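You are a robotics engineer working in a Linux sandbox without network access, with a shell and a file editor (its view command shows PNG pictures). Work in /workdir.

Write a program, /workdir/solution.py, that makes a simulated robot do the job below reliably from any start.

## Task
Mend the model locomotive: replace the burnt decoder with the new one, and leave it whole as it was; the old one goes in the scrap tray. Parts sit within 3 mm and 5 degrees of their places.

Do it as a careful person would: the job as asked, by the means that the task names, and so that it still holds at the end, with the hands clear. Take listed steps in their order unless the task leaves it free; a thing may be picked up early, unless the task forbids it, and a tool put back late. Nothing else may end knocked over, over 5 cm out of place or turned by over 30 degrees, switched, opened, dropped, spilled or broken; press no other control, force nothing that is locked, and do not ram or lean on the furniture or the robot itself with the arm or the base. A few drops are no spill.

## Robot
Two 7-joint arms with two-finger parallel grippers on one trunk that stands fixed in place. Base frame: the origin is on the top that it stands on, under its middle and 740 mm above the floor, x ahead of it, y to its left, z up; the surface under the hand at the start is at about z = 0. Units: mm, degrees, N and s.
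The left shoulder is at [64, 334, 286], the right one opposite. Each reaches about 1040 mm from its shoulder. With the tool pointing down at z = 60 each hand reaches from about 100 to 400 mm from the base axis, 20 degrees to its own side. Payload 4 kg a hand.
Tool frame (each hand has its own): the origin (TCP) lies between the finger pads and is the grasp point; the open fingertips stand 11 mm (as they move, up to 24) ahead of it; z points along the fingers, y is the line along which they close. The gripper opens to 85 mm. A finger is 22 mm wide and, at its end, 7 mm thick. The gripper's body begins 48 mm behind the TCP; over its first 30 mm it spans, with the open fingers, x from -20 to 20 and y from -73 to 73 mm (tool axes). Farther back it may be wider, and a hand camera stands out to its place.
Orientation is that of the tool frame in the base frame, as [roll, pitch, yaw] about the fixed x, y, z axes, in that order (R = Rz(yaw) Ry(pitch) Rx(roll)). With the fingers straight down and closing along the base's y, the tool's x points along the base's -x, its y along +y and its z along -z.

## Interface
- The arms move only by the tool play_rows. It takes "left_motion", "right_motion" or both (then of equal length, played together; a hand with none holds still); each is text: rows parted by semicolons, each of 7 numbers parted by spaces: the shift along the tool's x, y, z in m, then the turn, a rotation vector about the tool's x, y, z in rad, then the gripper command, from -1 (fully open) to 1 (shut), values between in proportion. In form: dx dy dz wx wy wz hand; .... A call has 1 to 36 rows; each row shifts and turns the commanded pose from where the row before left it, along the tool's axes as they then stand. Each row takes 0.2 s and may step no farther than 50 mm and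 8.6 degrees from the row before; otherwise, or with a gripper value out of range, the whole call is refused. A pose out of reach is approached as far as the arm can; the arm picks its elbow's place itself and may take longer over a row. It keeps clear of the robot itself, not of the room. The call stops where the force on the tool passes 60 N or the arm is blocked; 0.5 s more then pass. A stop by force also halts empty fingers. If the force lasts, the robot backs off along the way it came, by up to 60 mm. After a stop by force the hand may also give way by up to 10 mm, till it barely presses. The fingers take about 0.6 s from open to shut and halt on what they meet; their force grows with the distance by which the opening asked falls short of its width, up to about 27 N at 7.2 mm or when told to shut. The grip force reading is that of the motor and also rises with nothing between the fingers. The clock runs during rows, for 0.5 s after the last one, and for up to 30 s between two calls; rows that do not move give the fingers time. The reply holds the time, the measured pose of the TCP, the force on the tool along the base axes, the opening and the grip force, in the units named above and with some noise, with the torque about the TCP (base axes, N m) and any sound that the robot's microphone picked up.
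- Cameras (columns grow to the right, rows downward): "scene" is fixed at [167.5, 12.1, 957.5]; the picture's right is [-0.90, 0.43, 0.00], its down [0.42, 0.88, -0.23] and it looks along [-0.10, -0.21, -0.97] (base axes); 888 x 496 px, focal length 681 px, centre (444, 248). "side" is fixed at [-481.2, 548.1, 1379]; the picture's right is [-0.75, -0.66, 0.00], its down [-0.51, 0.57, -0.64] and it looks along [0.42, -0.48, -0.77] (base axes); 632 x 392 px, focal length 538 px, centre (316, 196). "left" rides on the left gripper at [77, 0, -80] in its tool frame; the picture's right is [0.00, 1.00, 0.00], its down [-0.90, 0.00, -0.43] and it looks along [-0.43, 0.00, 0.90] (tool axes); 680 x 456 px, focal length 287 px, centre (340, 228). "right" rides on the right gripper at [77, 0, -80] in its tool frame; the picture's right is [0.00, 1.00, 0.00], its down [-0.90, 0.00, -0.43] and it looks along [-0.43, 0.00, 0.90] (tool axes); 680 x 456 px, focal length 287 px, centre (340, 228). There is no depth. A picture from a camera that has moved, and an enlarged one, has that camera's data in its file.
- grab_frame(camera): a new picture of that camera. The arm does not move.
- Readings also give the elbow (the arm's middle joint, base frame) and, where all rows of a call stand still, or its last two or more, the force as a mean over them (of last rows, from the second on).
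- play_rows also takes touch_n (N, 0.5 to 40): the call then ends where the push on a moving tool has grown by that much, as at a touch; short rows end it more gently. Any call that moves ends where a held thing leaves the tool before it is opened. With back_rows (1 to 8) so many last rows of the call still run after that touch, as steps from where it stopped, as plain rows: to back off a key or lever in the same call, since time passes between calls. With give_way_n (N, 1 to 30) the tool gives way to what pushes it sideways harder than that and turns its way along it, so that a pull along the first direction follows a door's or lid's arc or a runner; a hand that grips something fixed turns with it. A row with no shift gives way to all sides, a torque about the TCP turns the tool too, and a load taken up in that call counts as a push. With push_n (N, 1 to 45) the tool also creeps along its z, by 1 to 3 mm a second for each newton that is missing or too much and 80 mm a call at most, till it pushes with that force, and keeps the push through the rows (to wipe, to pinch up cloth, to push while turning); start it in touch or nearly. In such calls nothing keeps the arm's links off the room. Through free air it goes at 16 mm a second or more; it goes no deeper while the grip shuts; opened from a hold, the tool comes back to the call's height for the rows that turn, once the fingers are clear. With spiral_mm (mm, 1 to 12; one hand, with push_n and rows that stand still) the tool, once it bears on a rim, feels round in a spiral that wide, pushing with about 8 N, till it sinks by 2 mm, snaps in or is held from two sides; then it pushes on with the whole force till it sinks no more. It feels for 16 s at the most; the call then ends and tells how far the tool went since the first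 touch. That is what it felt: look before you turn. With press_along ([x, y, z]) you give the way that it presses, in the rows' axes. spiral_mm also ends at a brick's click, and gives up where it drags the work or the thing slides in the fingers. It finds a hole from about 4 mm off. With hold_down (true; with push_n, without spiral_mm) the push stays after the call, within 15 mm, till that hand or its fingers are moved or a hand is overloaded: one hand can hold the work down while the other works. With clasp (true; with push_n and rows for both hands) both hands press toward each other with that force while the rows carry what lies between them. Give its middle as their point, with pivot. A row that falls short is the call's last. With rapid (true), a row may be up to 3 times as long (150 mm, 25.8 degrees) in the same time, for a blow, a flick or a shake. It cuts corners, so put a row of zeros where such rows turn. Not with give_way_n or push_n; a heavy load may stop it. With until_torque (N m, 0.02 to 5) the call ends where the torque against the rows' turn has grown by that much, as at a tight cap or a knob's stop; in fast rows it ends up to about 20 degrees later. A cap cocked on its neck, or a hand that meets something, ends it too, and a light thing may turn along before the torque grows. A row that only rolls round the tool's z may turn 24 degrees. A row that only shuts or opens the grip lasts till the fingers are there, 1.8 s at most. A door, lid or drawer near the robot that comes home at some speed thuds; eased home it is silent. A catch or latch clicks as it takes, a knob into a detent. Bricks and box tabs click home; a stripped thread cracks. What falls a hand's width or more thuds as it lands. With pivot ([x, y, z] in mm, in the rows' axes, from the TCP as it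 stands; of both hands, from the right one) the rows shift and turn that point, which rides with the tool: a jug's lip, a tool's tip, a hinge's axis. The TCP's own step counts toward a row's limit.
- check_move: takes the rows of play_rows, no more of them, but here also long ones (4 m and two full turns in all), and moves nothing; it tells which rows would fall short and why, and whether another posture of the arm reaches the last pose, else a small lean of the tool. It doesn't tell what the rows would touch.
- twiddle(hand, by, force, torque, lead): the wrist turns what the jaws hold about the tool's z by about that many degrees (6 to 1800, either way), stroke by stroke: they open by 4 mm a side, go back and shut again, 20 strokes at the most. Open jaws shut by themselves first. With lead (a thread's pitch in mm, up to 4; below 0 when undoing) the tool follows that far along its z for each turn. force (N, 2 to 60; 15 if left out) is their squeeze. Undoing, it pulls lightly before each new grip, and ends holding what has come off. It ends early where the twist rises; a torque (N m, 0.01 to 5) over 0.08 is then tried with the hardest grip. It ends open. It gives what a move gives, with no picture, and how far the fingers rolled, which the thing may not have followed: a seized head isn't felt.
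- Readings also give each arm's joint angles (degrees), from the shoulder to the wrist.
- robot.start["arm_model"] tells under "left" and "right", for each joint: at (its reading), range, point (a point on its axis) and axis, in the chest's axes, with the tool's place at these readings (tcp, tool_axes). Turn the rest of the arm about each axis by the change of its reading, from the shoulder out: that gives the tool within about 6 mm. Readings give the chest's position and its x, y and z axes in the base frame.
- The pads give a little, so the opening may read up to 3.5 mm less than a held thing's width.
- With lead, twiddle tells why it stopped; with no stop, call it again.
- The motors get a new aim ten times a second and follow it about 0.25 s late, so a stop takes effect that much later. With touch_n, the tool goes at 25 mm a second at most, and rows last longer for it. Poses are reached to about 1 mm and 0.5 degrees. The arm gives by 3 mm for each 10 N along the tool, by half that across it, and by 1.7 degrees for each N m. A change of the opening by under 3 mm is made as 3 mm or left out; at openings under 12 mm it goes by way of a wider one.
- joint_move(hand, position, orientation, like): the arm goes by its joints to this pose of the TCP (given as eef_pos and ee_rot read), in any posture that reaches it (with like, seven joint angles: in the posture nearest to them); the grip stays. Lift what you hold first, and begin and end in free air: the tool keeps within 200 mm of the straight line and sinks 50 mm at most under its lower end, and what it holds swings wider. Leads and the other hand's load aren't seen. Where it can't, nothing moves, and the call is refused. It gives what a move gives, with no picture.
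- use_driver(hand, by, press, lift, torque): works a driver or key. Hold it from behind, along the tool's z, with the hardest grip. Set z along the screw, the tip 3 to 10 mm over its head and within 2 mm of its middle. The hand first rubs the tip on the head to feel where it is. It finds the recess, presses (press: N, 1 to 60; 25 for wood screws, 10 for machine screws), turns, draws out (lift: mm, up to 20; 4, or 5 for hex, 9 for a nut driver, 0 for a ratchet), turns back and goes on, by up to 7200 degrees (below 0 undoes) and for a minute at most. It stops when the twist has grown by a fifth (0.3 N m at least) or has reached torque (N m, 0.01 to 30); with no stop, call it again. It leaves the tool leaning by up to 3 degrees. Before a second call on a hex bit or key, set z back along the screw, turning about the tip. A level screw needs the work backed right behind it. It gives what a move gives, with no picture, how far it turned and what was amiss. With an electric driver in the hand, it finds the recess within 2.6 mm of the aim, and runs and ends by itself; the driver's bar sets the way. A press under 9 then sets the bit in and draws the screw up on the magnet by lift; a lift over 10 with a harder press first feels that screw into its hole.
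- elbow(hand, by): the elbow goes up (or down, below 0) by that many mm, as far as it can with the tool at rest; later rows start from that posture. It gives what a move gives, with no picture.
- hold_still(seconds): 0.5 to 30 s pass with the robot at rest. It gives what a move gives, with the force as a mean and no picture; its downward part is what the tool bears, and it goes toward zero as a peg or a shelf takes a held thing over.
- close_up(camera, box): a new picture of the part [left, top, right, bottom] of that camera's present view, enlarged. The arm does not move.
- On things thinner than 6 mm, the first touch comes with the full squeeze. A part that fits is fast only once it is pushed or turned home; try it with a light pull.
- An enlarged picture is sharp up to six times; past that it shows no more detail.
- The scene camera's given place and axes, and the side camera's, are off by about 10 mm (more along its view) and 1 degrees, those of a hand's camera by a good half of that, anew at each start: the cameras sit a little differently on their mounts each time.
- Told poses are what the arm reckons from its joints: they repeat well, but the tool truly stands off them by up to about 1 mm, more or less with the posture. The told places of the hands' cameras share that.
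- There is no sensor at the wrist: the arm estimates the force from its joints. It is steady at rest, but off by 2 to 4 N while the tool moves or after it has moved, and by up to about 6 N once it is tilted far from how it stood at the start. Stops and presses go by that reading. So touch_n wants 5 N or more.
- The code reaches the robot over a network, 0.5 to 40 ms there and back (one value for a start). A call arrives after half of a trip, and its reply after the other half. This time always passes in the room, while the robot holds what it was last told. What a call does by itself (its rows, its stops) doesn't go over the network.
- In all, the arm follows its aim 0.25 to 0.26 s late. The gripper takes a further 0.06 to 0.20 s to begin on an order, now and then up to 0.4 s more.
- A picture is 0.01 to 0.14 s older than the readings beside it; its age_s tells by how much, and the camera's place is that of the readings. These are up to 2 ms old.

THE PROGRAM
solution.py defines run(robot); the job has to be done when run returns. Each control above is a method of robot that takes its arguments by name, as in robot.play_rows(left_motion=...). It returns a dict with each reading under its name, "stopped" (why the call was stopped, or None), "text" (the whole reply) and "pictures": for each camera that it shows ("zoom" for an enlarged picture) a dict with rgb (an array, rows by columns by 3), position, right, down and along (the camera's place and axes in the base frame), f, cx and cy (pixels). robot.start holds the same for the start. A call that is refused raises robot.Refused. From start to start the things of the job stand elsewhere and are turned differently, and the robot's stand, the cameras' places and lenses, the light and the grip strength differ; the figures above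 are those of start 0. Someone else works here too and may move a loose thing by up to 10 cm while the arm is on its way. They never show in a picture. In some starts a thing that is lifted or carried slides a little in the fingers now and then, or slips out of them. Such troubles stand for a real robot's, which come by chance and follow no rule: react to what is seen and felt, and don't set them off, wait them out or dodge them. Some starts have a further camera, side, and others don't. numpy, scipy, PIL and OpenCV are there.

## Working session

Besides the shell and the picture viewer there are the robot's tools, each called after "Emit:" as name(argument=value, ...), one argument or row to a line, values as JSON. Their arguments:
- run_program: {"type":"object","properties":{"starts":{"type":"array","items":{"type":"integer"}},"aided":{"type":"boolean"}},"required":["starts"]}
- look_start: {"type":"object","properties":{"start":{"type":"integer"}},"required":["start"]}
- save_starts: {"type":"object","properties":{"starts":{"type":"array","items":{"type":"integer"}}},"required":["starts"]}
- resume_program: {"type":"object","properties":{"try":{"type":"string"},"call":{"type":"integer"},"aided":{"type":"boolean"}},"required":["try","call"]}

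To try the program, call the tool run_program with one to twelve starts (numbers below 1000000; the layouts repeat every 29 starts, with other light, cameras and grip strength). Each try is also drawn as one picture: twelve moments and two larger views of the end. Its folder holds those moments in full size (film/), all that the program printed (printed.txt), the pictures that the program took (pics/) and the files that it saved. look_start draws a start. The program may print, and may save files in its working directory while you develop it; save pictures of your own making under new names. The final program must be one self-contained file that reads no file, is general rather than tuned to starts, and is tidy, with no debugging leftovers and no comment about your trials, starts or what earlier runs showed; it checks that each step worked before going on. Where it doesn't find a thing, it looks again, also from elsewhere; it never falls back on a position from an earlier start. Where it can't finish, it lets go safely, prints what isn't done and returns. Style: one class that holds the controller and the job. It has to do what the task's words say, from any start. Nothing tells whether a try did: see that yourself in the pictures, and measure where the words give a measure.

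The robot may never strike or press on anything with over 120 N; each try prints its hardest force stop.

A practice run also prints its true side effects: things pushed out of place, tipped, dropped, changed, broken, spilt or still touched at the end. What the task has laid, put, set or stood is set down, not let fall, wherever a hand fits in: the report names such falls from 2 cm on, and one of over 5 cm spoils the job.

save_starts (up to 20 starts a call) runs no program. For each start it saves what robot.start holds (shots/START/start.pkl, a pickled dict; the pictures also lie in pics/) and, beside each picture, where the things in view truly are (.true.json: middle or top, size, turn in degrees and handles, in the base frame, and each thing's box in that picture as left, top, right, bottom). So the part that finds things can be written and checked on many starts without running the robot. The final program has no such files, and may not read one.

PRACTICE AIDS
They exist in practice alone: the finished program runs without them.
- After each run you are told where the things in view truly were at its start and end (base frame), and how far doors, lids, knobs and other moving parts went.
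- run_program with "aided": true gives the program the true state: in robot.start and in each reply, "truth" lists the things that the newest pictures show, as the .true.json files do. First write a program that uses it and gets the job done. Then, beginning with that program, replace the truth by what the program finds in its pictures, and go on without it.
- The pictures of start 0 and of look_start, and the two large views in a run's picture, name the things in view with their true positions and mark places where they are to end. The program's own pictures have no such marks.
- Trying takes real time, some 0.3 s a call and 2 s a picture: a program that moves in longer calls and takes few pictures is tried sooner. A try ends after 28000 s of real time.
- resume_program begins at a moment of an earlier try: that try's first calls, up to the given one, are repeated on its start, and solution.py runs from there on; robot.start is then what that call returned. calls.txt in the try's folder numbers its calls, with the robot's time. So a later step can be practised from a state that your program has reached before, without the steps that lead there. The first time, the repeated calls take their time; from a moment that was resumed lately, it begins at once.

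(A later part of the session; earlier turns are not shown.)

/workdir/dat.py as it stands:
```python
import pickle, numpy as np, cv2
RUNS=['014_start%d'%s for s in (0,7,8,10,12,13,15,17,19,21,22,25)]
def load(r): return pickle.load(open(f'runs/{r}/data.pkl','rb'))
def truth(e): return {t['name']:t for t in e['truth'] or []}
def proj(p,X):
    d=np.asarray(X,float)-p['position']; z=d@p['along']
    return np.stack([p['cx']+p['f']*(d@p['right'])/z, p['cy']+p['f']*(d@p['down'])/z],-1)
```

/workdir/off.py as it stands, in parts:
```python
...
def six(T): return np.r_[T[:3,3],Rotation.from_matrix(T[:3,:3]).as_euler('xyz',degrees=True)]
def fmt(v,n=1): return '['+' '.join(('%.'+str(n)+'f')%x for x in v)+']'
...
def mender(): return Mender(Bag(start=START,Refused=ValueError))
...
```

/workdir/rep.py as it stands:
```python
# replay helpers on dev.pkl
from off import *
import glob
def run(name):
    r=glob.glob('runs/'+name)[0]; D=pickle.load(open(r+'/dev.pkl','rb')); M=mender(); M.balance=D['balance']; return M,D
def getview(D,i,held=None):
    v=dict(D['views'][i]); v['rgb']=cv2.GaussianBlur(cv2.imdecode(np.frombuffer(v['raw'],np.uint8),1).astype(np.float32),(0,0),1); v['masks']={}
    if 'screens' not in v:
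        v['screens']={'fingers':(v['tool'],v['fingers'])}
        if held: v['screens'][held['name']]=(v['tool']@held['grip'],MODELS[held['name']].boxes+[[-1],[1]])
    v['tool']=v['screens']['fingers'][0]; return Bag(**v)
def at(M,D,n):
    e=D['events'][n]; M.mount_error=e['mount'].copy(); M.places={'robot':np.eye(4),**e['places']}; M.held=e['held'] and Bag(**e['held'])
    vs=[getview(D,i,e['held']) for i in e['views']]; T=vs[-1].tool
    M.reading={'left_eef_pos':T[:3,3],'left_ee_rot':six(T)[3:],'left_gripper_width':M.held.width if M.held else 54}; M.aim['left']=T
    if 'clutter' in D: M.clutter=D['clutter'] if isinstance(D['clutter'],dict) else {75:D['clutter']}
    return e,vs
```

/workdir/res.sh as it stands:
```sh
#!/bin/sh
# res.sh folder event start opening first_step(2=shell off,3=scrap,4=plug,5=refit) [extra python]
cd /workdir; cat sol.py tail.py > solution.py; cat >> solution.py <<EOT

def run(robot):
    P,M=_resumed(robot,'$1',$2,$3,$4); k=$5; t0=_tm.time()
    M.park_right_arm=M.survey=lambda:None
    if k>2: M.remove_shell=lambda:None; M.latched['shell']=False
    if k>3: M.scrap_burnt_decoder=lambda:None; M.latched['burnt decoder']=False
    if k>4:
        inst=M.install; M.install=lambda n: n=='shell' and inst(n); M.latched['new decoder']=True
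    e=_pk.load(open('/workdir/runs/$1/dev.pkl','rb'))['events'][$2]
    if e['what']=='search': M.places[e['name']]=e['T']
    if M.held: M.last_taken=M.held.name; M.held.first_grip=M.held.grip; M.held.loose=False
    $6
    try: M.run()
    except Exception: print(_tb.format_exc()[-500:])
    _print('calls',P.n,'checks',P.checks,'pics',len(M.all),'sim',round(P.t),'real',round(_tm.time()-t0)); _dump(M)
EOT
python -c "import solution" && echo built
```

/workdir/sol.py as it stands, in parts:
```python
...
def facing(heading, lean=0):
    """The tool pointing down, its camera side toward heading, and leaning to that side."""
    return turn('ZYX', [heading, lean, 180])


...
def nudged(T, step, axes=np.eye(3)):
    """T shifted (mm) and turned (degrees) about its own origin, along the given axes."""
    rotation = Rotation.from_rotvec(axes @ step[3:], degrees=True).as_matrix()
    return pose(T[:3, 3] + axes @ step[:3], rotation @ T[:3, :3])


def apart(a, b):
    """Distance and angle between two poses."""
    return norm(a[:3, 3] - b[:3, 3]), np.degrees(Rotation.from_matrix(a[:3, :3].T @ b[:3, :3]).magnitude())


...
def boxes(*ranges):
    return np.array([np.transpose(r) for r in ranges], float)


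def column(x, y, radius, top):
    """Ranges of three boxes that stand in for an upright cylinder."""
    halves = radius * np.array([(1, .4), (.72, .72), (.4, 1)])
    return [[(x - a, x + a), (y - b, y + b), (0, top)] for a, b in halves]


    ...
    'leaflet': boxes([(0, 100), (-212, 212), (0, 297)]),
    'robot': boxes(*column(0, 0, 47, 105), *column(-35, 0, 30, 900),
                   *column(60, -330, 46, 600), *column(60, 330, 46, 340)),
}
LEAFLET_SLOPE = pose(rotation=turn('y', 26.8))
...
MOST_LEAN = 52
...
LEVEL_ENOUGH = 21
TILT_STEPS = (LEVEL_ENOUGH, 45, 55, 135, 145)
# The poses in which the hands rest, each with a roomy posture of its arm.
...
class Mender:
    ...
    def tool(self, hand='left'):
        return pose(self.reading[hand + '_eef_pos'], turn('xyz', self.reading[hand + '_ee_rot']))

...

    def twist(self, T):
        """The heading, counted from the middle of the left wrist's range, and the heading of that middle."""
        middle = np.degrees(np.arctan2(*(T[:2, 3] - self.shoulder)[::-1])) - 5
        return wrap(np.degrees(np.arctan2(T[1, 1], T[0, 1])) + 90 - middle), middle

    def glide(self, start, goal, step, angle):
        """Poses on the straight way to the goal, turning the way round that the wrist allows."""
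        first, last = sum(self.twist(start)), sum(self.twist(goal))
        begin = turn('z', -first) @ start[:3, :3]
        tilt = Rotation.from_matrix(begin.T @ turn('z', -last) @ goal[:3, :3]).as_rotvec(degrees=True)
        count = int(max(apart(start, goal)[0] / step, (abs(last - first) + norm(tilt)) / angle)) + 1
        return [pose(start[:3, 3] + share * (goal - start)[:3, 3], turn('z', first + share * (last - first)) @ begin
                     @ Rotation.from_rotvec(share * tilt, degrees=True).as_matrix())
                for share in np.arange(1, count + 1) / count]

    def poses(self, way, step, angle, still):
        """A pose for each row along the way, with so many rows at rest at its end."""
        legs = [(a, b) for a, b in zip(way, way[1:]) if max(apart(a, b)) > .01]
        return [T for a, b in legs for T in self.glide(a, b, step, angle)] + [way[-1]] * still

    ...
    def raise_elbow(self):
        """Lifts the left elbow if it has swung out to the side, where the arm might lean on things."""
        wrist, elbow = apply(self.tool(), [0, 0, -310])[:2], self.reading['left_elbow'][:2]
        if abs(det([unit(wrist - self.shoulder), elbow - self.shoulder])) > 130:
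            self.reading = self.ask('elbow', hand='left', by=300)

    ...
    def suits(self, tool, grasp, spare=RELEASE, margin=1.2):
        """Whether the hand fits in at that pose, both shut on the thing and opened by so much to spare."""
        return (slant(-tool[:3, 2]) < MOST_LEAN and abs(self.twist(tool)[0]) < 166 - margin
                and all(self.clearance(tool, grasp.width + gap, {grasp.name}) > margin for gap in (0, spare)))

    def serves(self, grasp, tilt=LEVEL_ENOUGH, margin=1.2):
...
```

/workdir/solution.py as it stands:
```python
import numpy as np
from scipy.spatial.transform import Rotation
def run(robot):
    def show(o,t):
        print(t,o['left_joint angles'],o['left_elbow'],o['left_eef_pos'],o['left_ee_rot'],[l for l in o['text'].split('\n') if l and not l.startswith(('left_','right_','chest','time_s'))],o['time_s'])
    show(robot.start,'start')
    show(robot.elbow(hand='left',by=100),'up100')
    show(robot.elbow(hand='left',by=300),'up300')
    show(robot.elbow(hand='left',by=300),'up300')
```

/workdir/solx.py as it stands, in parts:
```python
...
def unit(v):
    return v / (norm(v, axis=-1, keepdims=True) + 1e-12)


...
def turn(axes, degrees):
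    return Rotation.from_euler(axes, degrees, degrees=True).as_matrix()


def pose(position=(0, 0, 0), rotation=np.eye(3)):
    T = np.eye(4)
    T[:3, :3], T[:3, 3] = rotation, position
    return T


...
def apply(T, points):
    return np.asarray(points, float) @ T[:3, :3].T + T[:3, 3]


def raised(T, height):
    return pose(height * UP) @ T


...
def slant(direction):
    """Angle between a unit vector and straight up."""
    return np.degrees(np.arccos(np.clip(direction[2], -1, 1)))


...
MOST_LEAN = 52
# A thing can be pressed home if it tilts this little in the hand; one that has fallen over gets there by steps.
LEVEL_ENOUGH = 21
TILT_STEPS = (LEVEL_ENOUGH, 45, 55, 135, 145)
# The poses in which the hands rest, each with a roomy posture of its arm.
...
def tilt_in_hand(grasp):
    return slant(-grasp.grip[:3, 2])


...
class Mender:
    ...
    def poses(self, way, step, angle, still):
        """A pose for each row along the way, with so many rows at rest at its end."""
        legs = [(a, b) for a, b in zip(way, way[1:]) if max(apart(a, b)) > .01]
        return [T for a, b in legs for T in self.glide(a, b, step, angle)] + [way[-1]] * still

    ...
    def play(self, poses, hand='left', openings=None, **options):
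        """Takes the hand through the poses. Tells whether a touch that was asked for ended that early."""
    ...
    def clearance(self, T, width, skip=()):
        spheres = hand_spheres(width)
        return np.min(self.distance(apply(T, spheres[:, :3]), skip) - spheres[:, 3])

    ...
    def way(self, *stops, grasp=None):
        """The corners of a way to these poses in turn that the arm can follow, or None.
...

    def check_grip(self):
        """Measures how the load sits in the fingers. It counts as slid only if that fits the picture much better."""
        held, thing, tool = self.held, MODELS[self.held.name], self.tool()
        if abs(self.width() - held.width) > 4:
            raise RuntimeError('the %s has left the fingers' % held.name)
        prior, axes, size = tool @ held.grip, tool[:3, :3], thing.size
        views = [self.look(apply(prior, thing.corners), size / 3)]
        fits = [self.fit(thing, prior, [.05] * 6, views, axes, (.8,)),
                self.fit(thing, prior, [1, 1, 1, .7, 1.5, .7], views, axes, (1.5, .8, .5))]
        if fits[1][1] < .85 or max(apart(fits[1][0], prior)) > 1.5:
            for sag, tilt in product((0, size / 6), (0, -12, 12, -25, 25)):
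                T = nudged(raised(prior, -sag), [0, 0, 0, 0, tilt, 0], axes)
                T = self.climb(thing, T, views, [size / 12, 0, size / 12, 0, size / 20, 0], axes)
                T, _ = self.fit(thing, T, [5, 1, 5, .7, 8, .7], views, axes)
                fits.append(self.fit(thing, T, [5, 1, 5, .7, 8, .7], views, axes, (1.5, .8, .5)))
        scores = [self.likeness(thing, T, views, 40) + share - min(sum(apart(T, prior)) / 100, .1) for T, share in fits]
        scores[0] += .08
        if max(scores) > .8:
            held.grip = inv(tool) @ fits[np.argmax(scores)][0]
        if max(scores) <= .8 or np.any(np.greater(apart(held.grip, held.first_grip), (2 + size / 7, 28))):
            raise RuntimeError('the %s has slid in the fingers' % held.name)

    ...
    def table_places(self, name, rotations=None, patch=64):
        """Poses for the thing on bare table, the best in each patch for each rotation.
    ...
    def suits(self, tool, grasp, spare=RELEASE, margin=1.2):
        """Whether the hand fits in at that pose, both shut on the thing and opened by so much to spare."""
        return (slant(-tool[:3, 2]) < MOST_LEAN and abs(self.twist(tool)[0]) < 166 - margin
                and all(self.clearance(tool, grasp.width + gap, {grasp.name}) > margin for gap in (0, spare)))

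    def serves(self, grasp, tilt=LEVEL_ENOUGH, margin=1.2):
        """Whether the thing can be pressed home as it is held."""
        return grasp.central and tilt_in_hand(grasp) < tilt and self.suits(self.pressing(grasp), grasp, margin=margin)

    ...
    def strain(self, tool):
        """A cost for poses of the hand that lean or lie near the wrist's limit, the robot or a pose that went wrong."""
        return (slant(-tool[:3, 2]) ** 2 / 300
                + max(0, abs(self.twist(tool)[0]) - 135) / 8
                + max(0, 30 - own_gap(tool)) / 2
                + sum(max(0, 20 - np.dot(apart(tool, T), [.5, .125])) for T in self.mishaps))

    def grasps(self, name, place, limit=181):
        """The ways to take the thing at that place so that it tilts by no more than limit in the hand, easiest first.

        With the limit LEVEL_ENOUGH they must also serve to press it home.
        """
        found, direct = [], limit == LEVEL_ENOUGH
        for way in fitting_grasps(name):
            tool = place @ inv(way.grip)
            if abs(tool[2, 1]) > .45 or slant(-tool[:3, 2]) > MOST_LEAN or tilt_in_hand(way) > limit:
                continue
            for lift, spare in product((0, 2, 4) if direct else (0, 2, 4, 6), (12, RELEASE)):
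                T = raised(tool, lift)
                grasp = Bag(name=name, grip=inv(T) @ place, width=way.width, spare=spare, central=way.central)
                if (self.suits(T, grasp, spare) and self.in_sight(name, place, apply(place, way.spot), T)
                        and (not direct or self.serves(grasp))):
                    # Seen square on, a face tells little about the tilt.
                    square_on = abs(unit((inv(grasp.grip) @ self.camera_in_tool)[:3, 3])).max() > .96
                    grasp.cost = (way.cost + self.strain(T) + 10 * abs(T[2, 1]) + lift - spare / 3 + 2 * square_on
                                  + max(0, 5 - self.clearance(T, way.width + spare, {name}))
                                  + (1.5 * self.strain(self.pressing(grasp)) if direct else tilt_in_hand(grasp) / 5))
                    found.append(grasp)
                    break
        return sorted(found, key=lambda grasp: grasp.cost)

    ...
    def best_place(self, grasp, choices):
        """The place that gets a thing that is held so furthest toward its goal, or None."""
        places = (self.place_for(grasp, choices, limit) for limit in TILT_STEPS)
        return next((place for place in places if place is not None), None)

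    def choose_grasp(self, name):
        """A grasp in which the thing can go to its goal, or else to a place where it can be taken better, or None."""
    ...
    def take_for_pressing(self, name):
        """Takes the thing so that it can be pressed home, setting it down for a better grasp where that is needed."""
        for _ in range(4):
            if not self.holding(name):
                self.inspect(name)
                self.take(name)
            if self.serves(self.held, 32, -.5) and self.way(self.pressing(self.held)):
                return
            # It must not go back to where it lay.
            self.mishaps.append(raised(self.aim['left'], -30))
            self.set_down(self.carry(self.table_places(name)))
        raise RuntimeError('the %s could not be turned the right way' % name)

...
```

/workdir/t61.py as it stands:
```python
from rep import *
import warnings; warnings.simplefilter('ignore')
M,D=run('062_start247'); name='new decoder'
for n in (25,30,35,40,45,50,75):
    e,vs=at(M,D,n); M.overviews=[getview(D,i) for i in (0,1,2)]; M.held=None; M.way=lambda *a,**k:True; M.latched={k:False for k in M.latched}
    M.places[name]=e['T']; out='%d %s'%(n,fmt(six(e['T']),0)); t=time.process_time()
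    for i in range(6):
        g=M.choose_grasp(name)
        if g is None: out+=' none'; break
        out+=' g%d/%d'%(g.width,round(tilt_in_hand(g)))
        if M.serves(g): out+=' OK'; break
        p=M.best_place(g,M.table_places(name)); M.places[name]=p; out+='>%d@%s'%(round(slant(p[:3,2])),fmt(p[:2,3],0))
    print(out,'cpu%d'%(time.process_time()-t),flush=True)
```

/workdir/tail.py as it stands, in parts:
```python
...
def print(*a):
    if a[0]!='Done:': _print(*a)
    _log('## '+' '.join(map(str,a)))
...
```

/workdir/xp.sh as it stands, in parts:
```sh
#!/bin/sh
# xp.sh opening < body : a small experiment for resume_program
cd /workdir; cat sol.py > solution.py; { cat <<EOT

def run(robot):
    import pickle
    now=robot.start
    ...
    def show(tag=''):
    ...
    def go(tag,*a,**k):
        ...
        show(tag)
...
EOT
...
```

```bash
cd /workdir; rm solx.py; python - <<'E'
s=open('sol.py').read()
s=s.replace('''                    # Seen square on, a face tells little about the tilt.
                    square_on = abs(unit((inv(grasp.grip) @ self.camera_in_tool)[:3, 3])).max() > .96
                    grasp.cost = (way.cost + self.strain(T) + 10 * abs(T[2, 1]) + lift - spare / 3 + 2 * square_on
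                                  + max(0, 5 - self.clearance(T, way.width + spare, {name}))
''','''                    grasp.cost = (way.cost + self.strain(T) + 10 * abs(T[2, 1]) + lift - spare / 3
                                  + 2 * self.square_on(grasp) + max(0, 5 - self.clearance(T, way.width + spare, {name}))
''')
s=s.replace('''    def check_grip(self):
''','''    def square_on(self, grasp):
        """Whether the camera looks straight at one face of a thing that is held so, which tells little of its tilt."""
        return abs(unit((inv(grasp.grip) @ self.camera_in_tool)[:3, 3])).max() > .96

    def check_grip(self):
''')
s=s.replace('''            raise RuntimeError('the %s has left the fingers' % held.name)
''','''            raise RuntimeError('the %s has left the fingers' % held.name)
        if self.square_on(held) and tilt_in_hand(held) > USABLE_TILT:
            return
''')
s=s.replace("self.serves(self.held, 32, -.5)","self.serves(self.held, USABLE_TILT, -.5)")
s=s.replace('''# A thing can be pressed home if it tilts this little in the hand; one that has fallen over gets there by steps.
LEVEL_ENOUGH = 21
''','''# How much a thing may tilt in the hand to be pressed home: as it is taken, and after it has slid.
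LEVEL_ENOUGH, USABLE_TILT = 21, 32
# One that has fallen over gets there by steps.
''')
open('sol.py','w').write(s)
E
awk 'length>120' sol.py; grep -n "^1[45][0-9] " runs/062_start247/calls.txt; sed -n 96,100p runs/062_start247/log.txt | cut -c1-150; ./res.sh 062_start247 25 247 54 4
```

```text
140:140 218.6 s play_rows
141:141 218.6 s close_up
142:142 218.7 s check_move
143:143 218.7 s check_move
144:144 222.0 s play_rows
145:145 222.1 s close_up
146:146 238.1 s check_move
147:147 239.7 s check_move
148:148 241.1 s check_move
149:149 243.3 s check_move
150:150 244.9 s check_move
151:151 246.3 s check_move
152:152 248.1 s check_move
153:153 248.6 s check_move
154:154 249.7 s play_rows
155:155 249.7 s check_move
156:156 251.4 s play_rows
157:157 251.4 s close_up
158:158 252.4 s play_rows
159:159 253.3 s play_rows
136   t202 p14 [170.2 -101.0 380.7] [-179.7 0.0 0.3] F[0.0 -0.5 1.5] w53.5  
E24 search new decoder [44.2 -79.9 8.0 38.8 0.8 94.0] v[26, 27, 28] like 0.46 cpu 14 truth [46.0, -77.0, 10.0] y90.0 t180
140   t219 p10 [72.9 -91.6 112.5] [-179.7 0.0 0.2] F[0.3 -0.7 2.0] w53.5  
144   t222 p14 [73.3 -92.1 112.7] [180.0 0.0 -89.8] F[-0.1 0.5 0.9] w53.5  
E25 search new decoder [45.6 -78.6 11.1 179.5 0.0 90.6] v[29, 30] like 0.75 cpu 11 truth [46.0, -77.0, 10.0] y90.0 t180
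built
```

Emit:
resume_program(
  try="062_start247",
  call=145,
  aided=true,
)

```text
start 247: the program ran to its end; ended at 554 s after 227 calls; force stops 0; side effects: none; picture: runs/065_start247/film.png
truly, at the start (base frame, mm): new decoder middle [98.0, -66.0, 10.0], turned 88.0 degrees; locomotive shell middle [180.0, -219.0, 79.0], turned -90.0 degrees; scrap top [70.0, -163.0, 4.0], turned -99.0 degrees; locomotive leaflet middle [406.0, -173.0, 133.0], turned -89.0 degrees; locomotive chassis middle [180.0, -220.0, 46.0], turned -90.0 degrees
truly, at the end (base frame, mm): new decoder middle [180.0, -240.0, 64.0], turned -90.0 degrees; locomotive shell middle [180.0, -220.0, 79.0], turned -91.0 degrees; burnt decoder middle [72.0, -164.0, 14.0], turned -128.0 degrees; scrap top [70.0, -163.0, 4.0], turned -99.0 degrees; locomotive chassis middle [180.0, -220.0, 46.0], turned -90.0 degrees; locomotive leaflet middle [406.0, -173.0, 133.0], turned -89.0 degrees; antistatic pad middle [160.0, -55.0, 6.0], turned -90.0 degrees; scrap tray middle [70.0, -163.0, 11.0], turned -99.0 degrees; blue plug middle [178.0, 80.0, 7.0], turned -90.0 degrees
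Setback: the new decoder has slid in the fingers
calls 227 checks 80 pics 39 sim 554 real 509
```

```bash
cd /workdir; grep -v track runs/065_start247/log.txt | awk '/^E|^##/ || / p[0-9][0-9] / || / e[0-9] / || /check/' | cut -c1-190 | head -120
```

```text
## Done: parking the right arm
## Done: finding the things
## Done: taking the shell off
## Done: putting the burnt decoder in the scrap tray
  7   t227 p14 [74.7 -90.0 111.2] [-179.9 0.0 0.1] F[1.3 0.3 1.7] w53.5 e-53/647  
E0 search new decoder [45.5 -78.4 10.4 179.2 0.4 90.7] v[0, 1] like 0.76 cpu 9 truth [46.0, -77.0, 10.0] y90.0 t180
## pick new decoder w30 tool [63 -78 26 -179 -49 -180]
 16   t254 p36 [91.6 -92.7 119.7] [-179.3 -49.2 -180.0] F[-1.5 -1.6 1.4] w41.5 e245/408  
 18   t258 e1 [61.9 -77.8 51.0] [-179.1 -49.3 180.0] F[-2.3 -0.8 0.1] w41.5 e30/537  left hand out of reach, approached as far as the arm can: row 1
E3 grip new decoder [45.9 -78.7 40.2 179.8 0.4 90.3] v[3] in hand [-0.7 -0.4 22.9 130.2 -0.2 90.1] truth [47.0, -78.0, 40.0] y90.0 t180
 29   t278 p22 [-24.2 -131.2 60.9] [179.6 40.1 -180.0] F[1.8 0.1 3.2] w30.0 e158/478  the left upper arm leant on something, up to 41 N | hardest press of base, trunk or arm so far: 40 N
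 30   t279 e1 [-24.2 -131.3 61.0] [179.6 40.1 -180.0] F[1.8 0.1 3.3] w30.0 e158/478  left hand out of reach, approached as far as the arm can: row 1 | hardest press of base, trunk or arm so 
E4 grip new decoder [-8.9 -131.5 43.9 90.1 -0.2 90.1] v[3] in hand [-0.7 -0.4 22.9 130.2 -0.2 90.1] truth [-8.0, -131.0, 42.0] y90.0 t91
E5 grip new decoder [-9.2 -131.7 12.4 89.7 -0.1 90.1] v[3] in hand [-0.7 -0.4 22.9 130.2 -0.2 90.1] truth [-9.0, -131.0, 9.0] y90.0 t91
 40   t293 p14 [-10.5 -128.8 111.5] [-180.0 0.1 -134.7] F[-0.6 0.6 1.5] w53.5 e185/565  hardest press of base, trunk or arm so far: 40 N
 41   t295 e1 [-10.5 -128.8 111.6] [-180.0 0.0 -134.8] F[0.2 0.0 1.5] w53.5 e61/629  left hand out of reach, approached as far as the arm can: row 1 | hardest press of base, trunk or arm so 
 45   t298 p14 [-10.2 -129.0 111.5] [-179.8 0.2 -44.6] F[0.2 -0.2 1.5] w53.5 e-5/635  hardest press of base, trunk or arm so far: 40 N
E6 search new decoder [-9.0 -132.6 9.9 89.8 -0.7 90.0] v[4, 5] like 0.83 cpu 3 truth [-9.0, -131.0, 9.0] y90.0 t90
## pick new decoder w30 tool [6 -133 30 -179 30 0]
 52   t309 p13 [6.4 -133.8 54.3] [-179.1 30.1 0.3] F[-1.0 -0.5 1.0] w41.5 e14/580  hardest press of base, trunk or arm so far: 40 N
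E9 grip new decoder [-11.0 -132.6 38.9 90.3 -0.6 89.3] v[8] in hand [-3.8 0.7 25.5 60.2 -0.1 -89.8] truth [-9.0, -132.0, 39.0] y90.0 t90
 64   t323 p15 [227.5 -51.4 68.2] [179.9 -18.0 0.3] F[0.2 -0.4 3.5] w30.0 e-87/624  hardest press of base, trunk or arm so far: 40 N
E10 grip new decoder [234.3 -50.7 25.8 10.7 -2.5 89.1] v[9] in hand [-6.7 -0.7 42.5 28.8 2.1 -88.1] truth [234.0, -51.0, 42.0] y90.0 t43
## Setback: the new decoder has slid in the fingers
 81   t344 p14 [231.0 -50.5 109.4] [180.0 0.3 -74.3] F[0.1 0.3 1.6] w53.5 e47/648  hardest press of base, trunk or arm so far: 40 N
E11 search new decoder [249.6 -64.9 9.4 90.0 0.1 116.7] v[10, 11] like 0.82 cpu 3 truth [250.0, -64.0, 9.0] y117.0 t90
 89   t352 p14 [247.0 -62.9 108.2] [-179.8 0.0 15.7] F[1.1 -1.1 1.5] w53.5 e-18/644  hardest press of base, trunk or arm so far: 40 N
E12 search new decoder [249.7 -65.2 9.1 88.4 0.8 116.2] v[12, 13] like 0.74 cpu 9 truth [250.0, -64.0, 9.0] y117.0 t90
## pick new decoder w30 tool [256 -62 32 -179 -8 -154]
 99   t376 p26 [255.7 -61.7 56.5] [-179.6 -8.4 -153.9] F[-1.6 -1.4 1.8] w41.5 e142/582  hardest press of base, trunk or arm so far: 40 N
100   t378 e1 [255.4 -61.6 56.4] [-179.5 -8.5 -153.9] F[-1.2 -1.2 0.9] w41.5 e19/619  left hand out of reach, approached as far as the arm can: row 1 | hardest press of base, trunk or arm so
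E15 grip new decoder [251.4 -65.0 36.3 92.2 -0.3 115.8] v[16] in hand [1.8 -0.5 25.6 83.6 0.6 90.6] truth [250.0, -65.0, 39.0] y115.0 t90
112   t394 p17 [216.8 -54.5 63.3] [-179.3 41.4 -164.3] F[1.7 0.5 3.4] w30.0 e-44/575  hardest press of base, trunk or arm so far: 40 N
E16 grip new decoder [229.0 -52.2 43.8 45.0 -0.9 108.0] v[17] in hand [3.6 -0.9 22.8 86.4 2.9 88.8] truth [229.0, -51.0, 44.0] y105.0 t40
114   check left hand would fall short: row 4, 5 (row 4: joint 6 at its end (1 is at the shoulder); short by 13.0 mm and 42.0 degrees; another posture of the arm reaches the last pos
116   check left hand would fall short: row 3, 4, 5, 6, 7, 8 (row 3: joint 6 at its end (1 is at the shoulder); short by 18.0 mm and 15.0 degrees; another posture of the arm reaches 
118   check left hand would fall short: row 3, 4, 5, 6, 7, 8 (row 3: joint 6 at its end (1 is at the shoulder); short by 18.0 mm and 15.0 degrees; another posture of the arm reaches 
119   check left hand would fall short: row 7, 8, 9 (row 7: joint 4 at its end (1 is at the shoulder); short by 20.0 mm and 59.0 degrees; another posture of the arm reaches the last 
120   check left hand would fall short: row 4, 5 (row 4: joint 6 at its end (1 is at the shoulder); short by 13.0 mm and 42.0 degrees; another posture of the arm reaches the last pos
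123   t413 p17 [-20.9 -133.4 61.4] [-178.6 44.5 -166.8] F[2.8 1.0 4.9] w30.0 e142/450  hardest press of base, trunk or arm so far: 40 N
124   t414 e1 [-21.0 -133.5 61.6] [-178.6 44.5 -166.7] F[2.9 1.3 4.9] w30.0 e142/450  left hand out of reach, approached as far as the arm can: row 1 | hardest press of base, trunk or arm so
E17 grip new decoder [-6.9 -131.1 41.2 41.8 0.6 105.8] v[18] in hand [4.1 -0.3 24.6 86.2 2.8 87.8] truth [-8.0, -131.0, 41.0] y102.0 t38
134   t429 p15 [-10.2 -129.4 113.1] [180.0 0.1 -123.7] F[0.2 -1.3 1.7] w53.5 e175/574  hardest press of base, trunk or arm so far: 40 N
135   t431 e1 [-10.4 -129.6 113.1] [179.9 0.1 -123.7] F[-0.2 -0.1 1.5] w53.5 e58/629  left hand out of reach, approached as far as the arm can: row 1 | hardest press of base, trunk or arm so
139   t435 p14 [-10.6 -129.9 112.9] [-179.7 -0.1 -33.5] F[-0.3 -0.6 2.5] w53.5 e-7/635  hardest press of base, trunk or arm so far: 40 N
E18 search new decoder [-9.0 -133.3 8.5 42.2 -1.0 101.6] v[19, 20] like 0.85 cpu 3 truth [-9.0, -132.0, 8.0] y101.0 t41
## pick new decoder w30 tool [0 -132 30 179 -22 -168]
144   t445 p23 [-0.9 -132.0 54.4] [178.5 -21.9 -167.7] F[-0.6 -2.0 2.3] w41.5 e173/545  hardest press of base, trunk or arm so far: 40 N
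145   t447 e1 [-1.0 -132.0 54.6] [178.5 -21.9 -167.7] F[-1.1 -1.2 2.1] w41.5 e35/602  left hand out of reach, approached as far as the arm can: row 1 | hardest press of base, trunk or arm so
E21 grip new decoder [-8.5 -133.7 36.5 40.6 0.6 102.2] v[23] in hand [-0.9 -1.0 24.4 19.6 -1.1 89.4] truth [-9.0, -133.0, 39.0] y102.0 t40
157   t465 p36 [179.1 -140.0 140.2] [178.7 8.2 -48.7] F[0.0 -0.4 1.1] w30.0 e-99/598  hardest press of base, trunk or arm so far: 40 N
158   t469 p17 [171.9 -240.7 148.2] [178.3 19.5 -0.7] F[-0.7 -0.4 0.5] w30.0 e-101/539  hardest press of base, trunk or arm so far: 40 N
E22 board chassis [179.7 -220.7 51.2 -0.7 -0.1 -90.6] v[24] share 0.88 truth [180.0, -220.0, 46.0] y-90.0 t0
E23 grip new decoder [162.5 -242.1 126.1 0.1 -0.7 -89.4] v[25] in hand [-1.5 0.8 24.0 19.6 -0.6 89.0] truth [165.0, -241.0, 127.0] y-90.0 t1
E24 grip new decoder [179.6 -240.6 93.9 -0.6 0.1 -90.5] v[26] in hand [-1.4 0.9 24.0 19.6 -0.6 89.0] truth [182.0, -239.0, 95.0] y-92.0 t1
165   t477 p11 [189.2 -239.3 92.0] [179.2 20.2 -1.5] F[-0.7 -1.8 2.0] w30.0 e-101/506 T6 hardest press of base, trunk or arm so far: 40 N | stopped in row 11 (left hand): the force on the to
178   t494 p14 [183.0 -220.9 164.1] [-179.8 0.0 -90.4] F[0.8 -1.8 1.4] w53.5 e-68/592  hardest press of base, trunk or arm so far: 40 N
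E25 search new decoder [179.6 -240.7 63.6 -1.9 -0.5 -89.5] v[27, 28] like 0.88 cpu 4 truth [180.0, -240.0, 64.0] y-90.0 t2
E26 board chassis [179.9 -220.8 50.4 -0.2 -0.2 -90.5] v[27, 28] share 0.92 truth [180.0, -220.0, 46.0] y-90.0 t0
## Done: plugging the new decoder in
186   t504 p14 [153.5 27.6 146.7] [179.8 -0.1 -0.5] F[1.4 0.2 1.5] w53.5 e-104/677  hardest press of base, trunk or arm so far: 40 N
E27 search shell [143.3 27.6 -0.0 0.3 0.2 -0.2] v[29, 30] like 0.92 cpu 3 truth [143.0, 29.0, 29.0] y0.0 t0
## pick shell w38 tool [146 27 26 -180 0 -0]
195   t516 p17 [147.4 27.5 26.5] [179.9 -0.1 -0.5] F[0.9 -0.6 2.0] w49.7 e-101/622 T7 hardest press of base, trunk or arm so far: 40 N
E30 grip shell [143.6 26.3 29.5 0.0 0.2 -1.0] v[33] in hand [-3.2 0.6 26.8 0.2 -0.3 0.5] truth [143.0, 27.0, 58.0] y-1.0 t0
205   t528 p23 [179.9 -151.8 137.0] [179.5 -0.7 -90.1] F[0.1 -0.4 1.1] w37.9 e-64/624  hardest press of base, trunk or arm so far: 40 N
E31 board chassis [180.1 -220.9 49.8 0.0 0.1 -90.4] v[34] share 1.00 truth [180.0, -220.0, 46.0] y-90.0 t0
E32 grip shell [179.7 -149.5 110.1 -0.3 -0.1 -90.8] v[35] in hand [-2.7 -0.0 26.9 0.2 -0.6 0.7] truth [180.0, -148.0, 139.0] y-91.0 t1
E33 grip shell [180.2 -220.3 79.7 0.1 0.1 -90.7] v[36] in hand [-2.7 -0.0 26.8 0.2 -0.6 0.6] truth [181.0, -219.0, 108.0] y-91.0 t0
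212   t535 p13 [179.7 -223.4 78.7] [179.9 -0.3 -90.1] F[0.4 -0.5 5.7] w37.9 e-64/562 T6 hardest press of base, trunk or arm so far: 40 N
213   t538 p13 [180.0 -223.4 77.7] [179.9 -0.2 -90.0] F[-1.4 5.8 22.4] w37.9 e-64/561 T30 heard: snap | hardest press of base, trunk or arm so far: 40 N
224   t549 p14 [179.8 -229.8 197.7] [179.6 -0.1 -0.5] F[-0.1 0.5 2.4] w54.0 e-113/575  hardest press of base, trunk or arm so far: 40 N
E34 search shell [180.2 -221.4 51.2 0.2 0.0 -90.5] v[37, 38] like 0.92 cpu 1 truth [180.0, -220.0, 79.0] y-91.0 t0
## Done: putting the shell back on
227   t554 p14 [170.0 -149.9 379.1] [-180.0 -0.2 -89.8] F[-0.5 -0.8 1.5] w54.0 e-52/662  hardest press of base, trunk or arm so far: 40 N
```

```bash
cd /workdir; cat > t63.py <<'E'
import cv2,json,numpy as np
out=[]
for c in ('side','scene'):
    im=cv2.imread('shots/0/pics/000_%s.png'%c); j=json.load(open('shots/0/pics/000_%s.json'%c)); 
    if c=='side': print(j)
    import pickle; p=pickle.load(open('shots/0/start.pkl','rb'))['pictures'][c]
    k=1400/im.shape[1]; im=cv2.resize(im,None,fx=k,fy=k,interpolation=cv2.INTER_CUBIC)
    R=np.array([p['right'],p['down'],p['along']])
    def P(x): v=R@(np.array(x)-p['position']); return tuple(int(k*a) for a in (p['cx']+p['f']*v[0]/v[2],p['cy']+p['f']*v[1]/v[2]))
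    for x in (0,-35,-70):
        for z in range(0,900,100): cv2.circle(im,P([x,0,z]),3,{0:(0,255,0),-35:(0,255,255),-70:(0,0,255)}[x],-1)
    out.append(im)
cv2.imwrite('v/t.png',np.vstack(out))
E
python t63.py
```

```text
{'position': [-481.2, 548.1, 1379.0], 'right': [-0.7496, -0.6619, 0.0], 'down': [-0.5074, 0.5746, -0.6421], 'along': [0.425, -0.4813, -0.7666], 'f': 538.5, 'cx': 316.0, 'cy': 196.0, 'age_s': 0.046}
```

View /workdir/v/t.png

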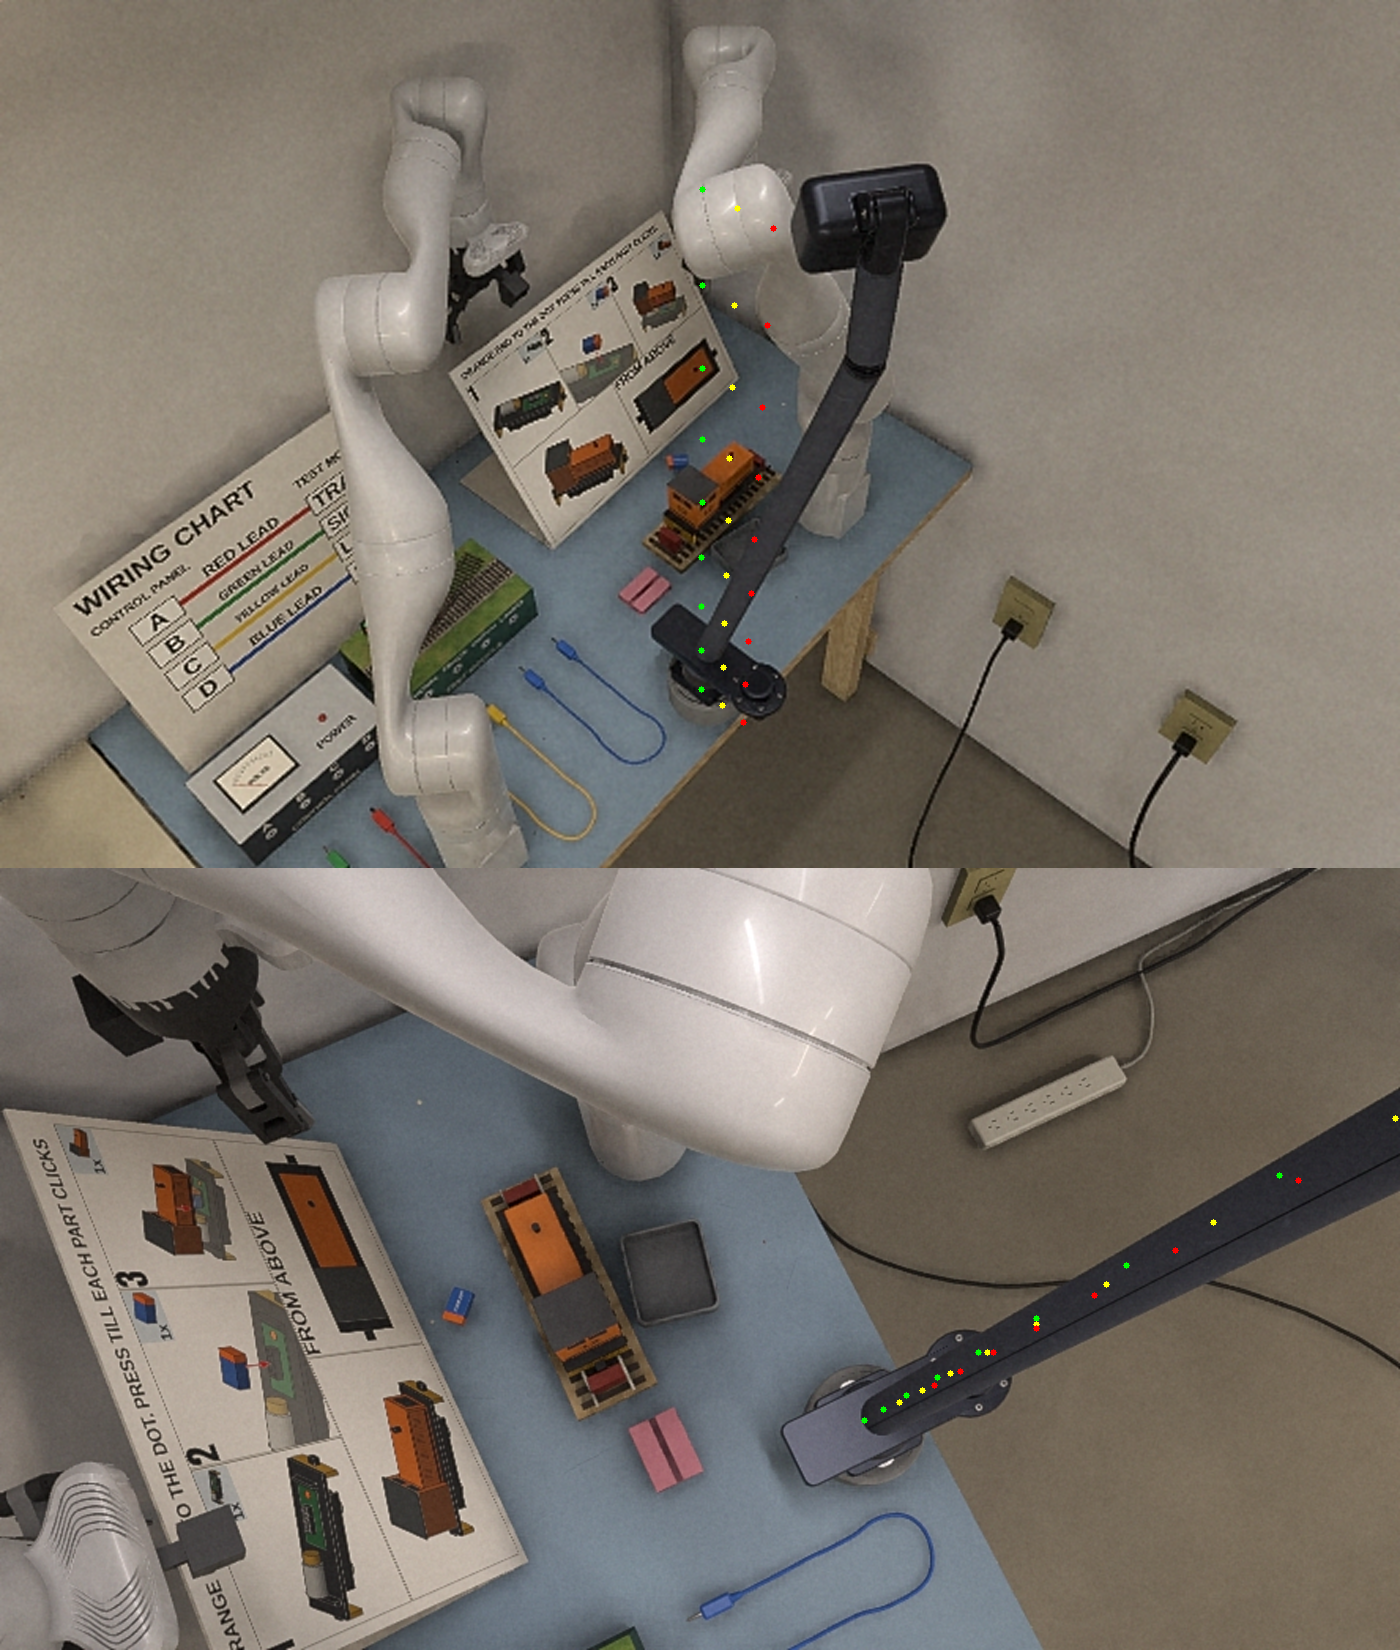

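```bash
cd /workdir; sed -n 1,3p runs/065_start247/calls.txt; grep -nE "^(17[0-5]|2[789]) " runs/065_start247/calls.txt; ./xp.sh 0 <<'E'
goal=pose([-24.2,-131.2,60.9],turn('xyz',[180,40,180]))
P=M.poses([A,raised(A,90-A[2,3]),raised(goal,30),goal],25,6,0)
for i in range(0,len(P),2):
    try: M.play(P[i:i+2])
    except RuntimeError as e: print(e)
    o=M.reading; print(o['left_eef_pos'],o['left_ee_rot'][1:],o['left_elbow'],np.round(o['left_joint angles']),re.findall('.*leant.*',o['text']))
E
```

```text
1 1.4 s play_rows
2 7.7 s joint_move
3 8.6 s play_rows
27:27 62.7 s play_rows
28:28 62.7 s close_up
29:29 62.7 s check_move
170:170 265.1 s play_rows
171:171 266.6 s play_rows
172:172 270.0 s check_move
173:173 270.1 s check_move
174:174 278.3 s play_rows
175:175 279.2 s elbow
built
```

Emit:
resume_program(
  try="065_start247",
  call=173,
  aided=true,
)

```text
start 247: the program ran to its end; ended at 282 s after 10 calls; force stops 0; side effects: lc decoder is still touched; picture: runs/066_start247/film.png
truly, at the start (base frame, mm): new decoder middle [98.0, -66.0, 10.0], turned 88.0 degrees; locomotive shell middle [180.0, -219.0, 79.0], turned -90.0 degrees; scrap top [70.0, -163.0, 4.0], turned -99.0 degrees; locomotive leaflet middle [406.0, -173.0, 133.0], turned -89.0 degrees; locomotive chassis middle [180.0, -220.0, 46.0], turned -90.0 degrees
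truly, at the end (base frame, mm): new decoder middle [-10.0, -131.0, 45.0], turned 90.0 degrees; locomotive shell middle [143.0, 29.0, 29.0], turned 0.0 degrees; burnt decoder middle [72.0, -164.0, 14.0], turned -128.0 degrees; scrap top [70.0, -163.0, 4.0], turned -99.0 degrees; scrap tray middle [70.0, -163.0, 11.0], turned -99.0 degrees; antistatic pad middle [160.0, -55.0, 6.0], turned -90.0 degrees; locomotive chassis middle [180.0, -220.0, 46.0], turned -90.0 degrees; blue lead middle [65.0, 109.0, 3.0]; blue plug middle [178.0, 80.0, 7.0], turned -90.0 degrees; blue plug middle [178.0, 138.0, 7.0], turned -90.0 degrees; yellow lead middle [65.0, 233.0, 3.0]; yellow plug middle [176.0, 204.0, 7.0], turned -90.0 degrees; locomotive leaflet middle [406.0, -173.0, 133.0], turned -89.0 degrees
[62.7, -78.2, 90.0] [-49.6, 179.9] [245.9, 73.1, 562.0] [ 55.  49.  -7. 102. -41.  65. 149.] []
[51.4, -85.7, 89.9] [-38.2, 180.0] [189.9, 79.2, 597.0] [ 64.  42.  -3. 105. -40.  57. 143.] []
[40.0, -91.9, 90.2] [-25.8, -179.7] [131.1, 88.9, 623.9] [ 75.  37.   0. 108. -35.  48. 131.] []
[28.1, -99.2, 90.3] [-14.1, 180.0] [72.1, 96.9, 636.1] [ 88.  34.   6. 108. -26.  43. 117.] []
[16.4, -106.3, 90.7] [-2.2, -179.8] [4.1, 100.8, 635.1] [105.  34.  16. 106. -17.  42. 101.] []
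[4.4, -113.9, 90.9] [9.7, 179.9] [-8.9, 96.2, 628.1] [108.  35.   6. 102.   8.  45.  71.] []
[-7.1, -120.2, 91.0] [21.8, -179.8] [58.0, 34.0, 585.0] [ 92.  45. -33.  96.  47.  66.  33.] []
[-18.7, -127.5, 91.9] [33.6, -179.6] [50.0, -19.0, 519.9] [ 93.  57. -47.  89.  61.  87.  21.] []
[-24.6, -131.3, 76.8] [39.7, -179.8] [19.0, -34.0, 492.1] [ 98.  61. -45.  85.  64.  92.  18.] []
[-25.4, -130.9, 61.6] [39.7, -179.9] [15.8, -39.0, 483.1] [ 98.  63. -44.  85.  64.  91.  17.] []
```

```bash
cd /workdir; python - <<'E'
s=open('sol.py').read()
old=s[s.index("    def glide(self"):s.index("    def poses(self")]
new='''    def glide(self, start, goal, step, angle):
        """Poses on the straight way to the goal; the hand spins the way round that the wrist allows."""
        ends = []
        for T in (start, goal):
            heading = sum(self.twist(T))
            lean = Rotation.from_matrix(T[:3, :3] @ facing(heading).T).as_rotvec(degrees=True)
            ends.append(np.r_[T[:3, 3], lean, heading])
        change = ends[1] - ends[0]
        count = int(max(norm(change[:3]) / step, (norm(change[3:6]) + abs(change[6])) / angle)) + 1
        return [nudged(pose(rotation=facing(row[6])), row[:6]) for row in np.linspace(*ends, count + 1)[1:]]

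'''
s=s.replace(old,new)
s=s.replace('''    'robot': boxes(*column(0, 0, 47, 105), *column(-35, 0, 30, 900),
                   *column(60, -330, 46, 600), *column(60, 330, 46, 340)),
''','''    # Trunk, mast, the columns of the arms, and the space behind, which the arm can't reach without meeting the mast.
    'robot': boxes(*column(0, 0, 47, 105), *column(-35, 0, 30, 900), *column(60, -330, 46, 600),
                   *column(60, 330, 46, 340), [(-500, -140), (-600, 100), (0, 900)]),
''')
open('sol.py','w').write(s)
E
python - <<'E'
import sys; sys.path.insert(0,'/workdir'); import os; os.chdir('/workdir')
from off import *
M=mender(); rng=np.random.default_rng(0); worst=0
for i in range(300):
    a,b=[pose([rng.uniform(0,300),rng.uniform(-300,100),100],facing(rng.uniform(0,360),rng.uniform(-52,52))@turn('x',rng.uniform(-25,25))) for _ in range(2)]
    P=[a]+M.glide(a,b,40,8); assert max(apart(P[-1],b))<1e-6
    worst=max(worst,max(apart(p,q)[1] for p,q in zip(P,P[1:])))
print(worst)
E
python t61.py
```

```text
7.8707360139574
25 [46 -79 11 180 0 91] g30/130>90@[-16 156] g30/80>42@[232 -52] g30/20 OK cpu25
30 [88 -69 10 -179 0 90] g30/160>180@[240 -52] g18/130>90@[-16 156] g18/50>0@[240 -52] g18/0 OK cpu55
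35 [1 -100 11 179 -0 75] g18/140>90@[-16 156] g18/40>0@[232 -52] g30/0 OK cpu21
40 [255 6 10 -180 0 76] g18/130>90@[-16 156] g18/50>0@[240 -52] g18/0 OK cpu23
45 [-10 -132 16 -151 89 -152] g18/40>0@[232 -52] g30/0 OK cpu10
50 [98 -46 16 -175 89 169] g18/50>0@[32 108] g18/20 OK cpu9
75 [284 -26 11 179 -0 -169] g18/140>90@[-16 156] g18/40>0@[232 -52] g18/0 OK cpu23
```

```bash
cd /workdir; cat > t64.py <<'E'
from rep import *
import warnings; warnings.simplefilter('ignore')
M,D=run('062_start247'); name='new decoder'
e,vs=at(M,D,40); M.overviews=[getview(D,i) for i in (0,1,2)]; M.held=None; M.way=lambda *a,**k:True; M.latched={k:False for k in M.latched}
M.places[name]=e['T']; ch=M.table_places(name)
for g in [g for g in M.grasps(name,e['T']) if tilt_in_hand(g)<145]:
    tools=[(c,p@inv(g.grip),p) for c,p in ch if slant(p[:3,2])<100]
    tools=[t for t in tools if slant(-t[1][:3,2])<52]; tools.sort(key=lambda t:t[0]+M.strain(t[1]))
    ok=[t for t in tools if M.suits(t[1],g)]
    print('grasp',g.width,round(tilt_in_hand(g)),fmt(six(e['T']@inv(g.grip)),0),len(tools),len(ok))
    k=0
    for i,(c,T,p) in enumerate(ok):
        on=M.grasps(name,p,55)
        if on: k+=1; print('   ',i,round(c+M.strain(T)),fmt(six(T),0),'wrist',fmt(apply(T,[0,0,-310]),0),[(o.width,round(tilt_in_hand(o))) for o in on],fmt(apply(p@inv(on[0].grip),[0,0,-310]),0))
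        if k>9: break
E
python t64.py
```

```text
grasp 18 140 [252 -6 27 -180 -40 75] 1448 0
grasp 18 130 [252 -8 25 -180 -50 75] 1448 421
    1 7 [236 -74 29 180 40 -75] wrist [287 -267 267] [(18, 50)] [176 148 267]
    2 7 [239 -73 29 -180 40 -60] wrist [339 -245 267] [(18, 50)] [125 126 267]
    5 8 [244 -82 29 180 40 -75] wrist [295 -275 267] [(18, 50)] [184 140 267]
    6 8 [240 -83 29 180 40 -90] wrist [240 -282 267] [(18, 50)] [240 147 267]
    18 10 [256 -83 29 180 40 -90] wrist [256 -282 267] [(18, 50)] [256 147 267]
    19 10 [260 -82 29 180 40 -75] wrist [311 -275 267] [(18, 50)] [200 140 267]
    22 11 [115 123 29 180 40 150] wrist [-57 223 267] [(18, 50)] [314 9 267]
    24 12 [-1 156 29 180 40 0] wrist [198 156 267] [(18, 50), (18, 50), (18, 40)] [-231 156 267]
    26 13 [-26 166 29 180 40 135] wrist [-167 307 267] [(18, 50), (18, 40)] [136 4 267]
    34 15 [-29 163 29 180 40 150] wrist [-201 263 267] [(18, 50), (18, 50), (18, 40)] [170 49 267]
grasp 30 140 [244 9 27 180 -40 -14] 1361 0
grasp 30 140 [241 10 27 180 -40 -14] 1361 0
```

```bash
cd /workdir; python - <<'E'
s=open('sol.py').read()
s=s.replace("TILT_STEPS = (LEVEL_ENOUGH, 45, 55, 135, 145)","TILT_STEPS = (LEVEL_ENOUGH, 55, 45, 135, 145)")
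s=s.replace("# One that has fallen over gets there by steps.","# One that has fallen over gets there by steps: these tilts are tried in turn for its next grasp.")
s=s.replace('''        wrist, elbow = apply(self.tool(), [0, 0, -310])[:2], self.reading['left_elbow'][:2]
        if abs(det([unit(wrist - self.shoulder), elbow - self.shoulder])) > 130:
''','''        if abs(det([unit(self.span(self.tool())), self.reading['left_elbow'][:2] - self.shoulder])) > 130:
''')
s=s.replace('''    def twist(self, T):''','''    def span(self, T):
        """From the left shoulder to the wrist of a hand at that pose, seen from above."""
        return apply(T, [0, 0, -310])[:2] - self.shoulder

    def twist(self, T):''')
s=s.replace('''        return (slant(-tool[:3, 2]) < MOST_LEAN and abs(self.twist(tool)[0]) < 166 - margin
''','''        return (slant(-tool[:3, 2]) < MOST_LEAN and abs(self.twist(tool)[0]) < 166 - margin
                and 255 < norm(self.span(tool)) < 725
''')
open('sol.py','w').write(s)
E
python t61.py
```

```text
25 [46 -79 11 180 0 91] g30/130>90@[248 -68] g30/80>42@[232 -52] g30/20 OK cpu24
30 [88 -69 10 -179 0 90] g30/160>180@[240 -52] g18/130>90@[240 -68] g18/80>90@[232 -60] g18/50>0@[240 -52] g18/0 OK cpu58
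35 [1 -100 11 179 -0 75] g18/140>90@[-16 156] g18/40>0@[232 -52] g30/0 OK cpu17
40 [255 6 10 -180 0 76] g18/130>90@[240 -68] g18/80>90@[232 -60] g18/80>90@[232 -60] g18/80>90@[232 -60] g18/80>90@[232 -60] g18/80>90@[232 -60] cpu58
45 [-10 -132 16 -151 89 -152] g18/40>0@[232 -52] g30/0 OK cpu9
50 [98 -46 16 -175 89 169] g18/50>0@[32 108] g30/10 OK cpu8
75 [284 -26 11 179 -0 -169] g18/140>90@[-16 156] g18/40>0@[232 -52] g18/0 OK cpu21
```

```bash
cd /workdir; cat > t64.py <<'E'
from rep import *
import warnings; warnings.simplefilter('ignore')
M,D=run('062_start247'); name='new decoder'
e,vs=at(M,D,40); M.overviews=[getview(D,i) for i in (0,1,2)]; M.held=None; M.way=lambda *a,**k:True; M.latched={k:False for k in M.latched}
M.places[name]=e['T']; g=M.choose_grasp(name); p=M.best_place(g,M.table_places(name)); M.places[name]=p; ch=M.table_places(name)
print(fmt(six(p),0))
for g in M.grasps(name,p,85):
    tools=[(c,q@inv(g.grip),q) for c,q in ch if slant(q[:3,2])<73]
    tools=[t for t in tools if slant(-t[1][:3,2])<52]; tools.sort(key=lambda t:t[0]+M.strain(t[1]))
    ok=[t for t in tools if M.suits(t[1],g)]
    print('grasp',g.width,round(tilt_in_hand(g)),fmt(six(p@inv(g.grip)),0),len(tools),len(ok), tools and (fmt(six(tools[0][1]),0), M.clearance(tools[0][1],18,{name})))
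E
python t64.py
```

```text
[240 -68 15 -90 90 0]
grasp 18 80 [240 -61 34 -180 -10 -90] 0 0 []
grasp 18 60 [240 -55 31 -180 -30 -90] 0 0 []
grasp 18 70 [240 -58 33 180 -20 -90] 0 0 []
grasp 18 80 [240 -61 34 180 10 90] 0 0 []
grasp 18 50 [240 -52 29 -180 -40 -90] 1370 0 ('[94 108 26 180 50 -0]', np.float64(-14.944552555584167))
```

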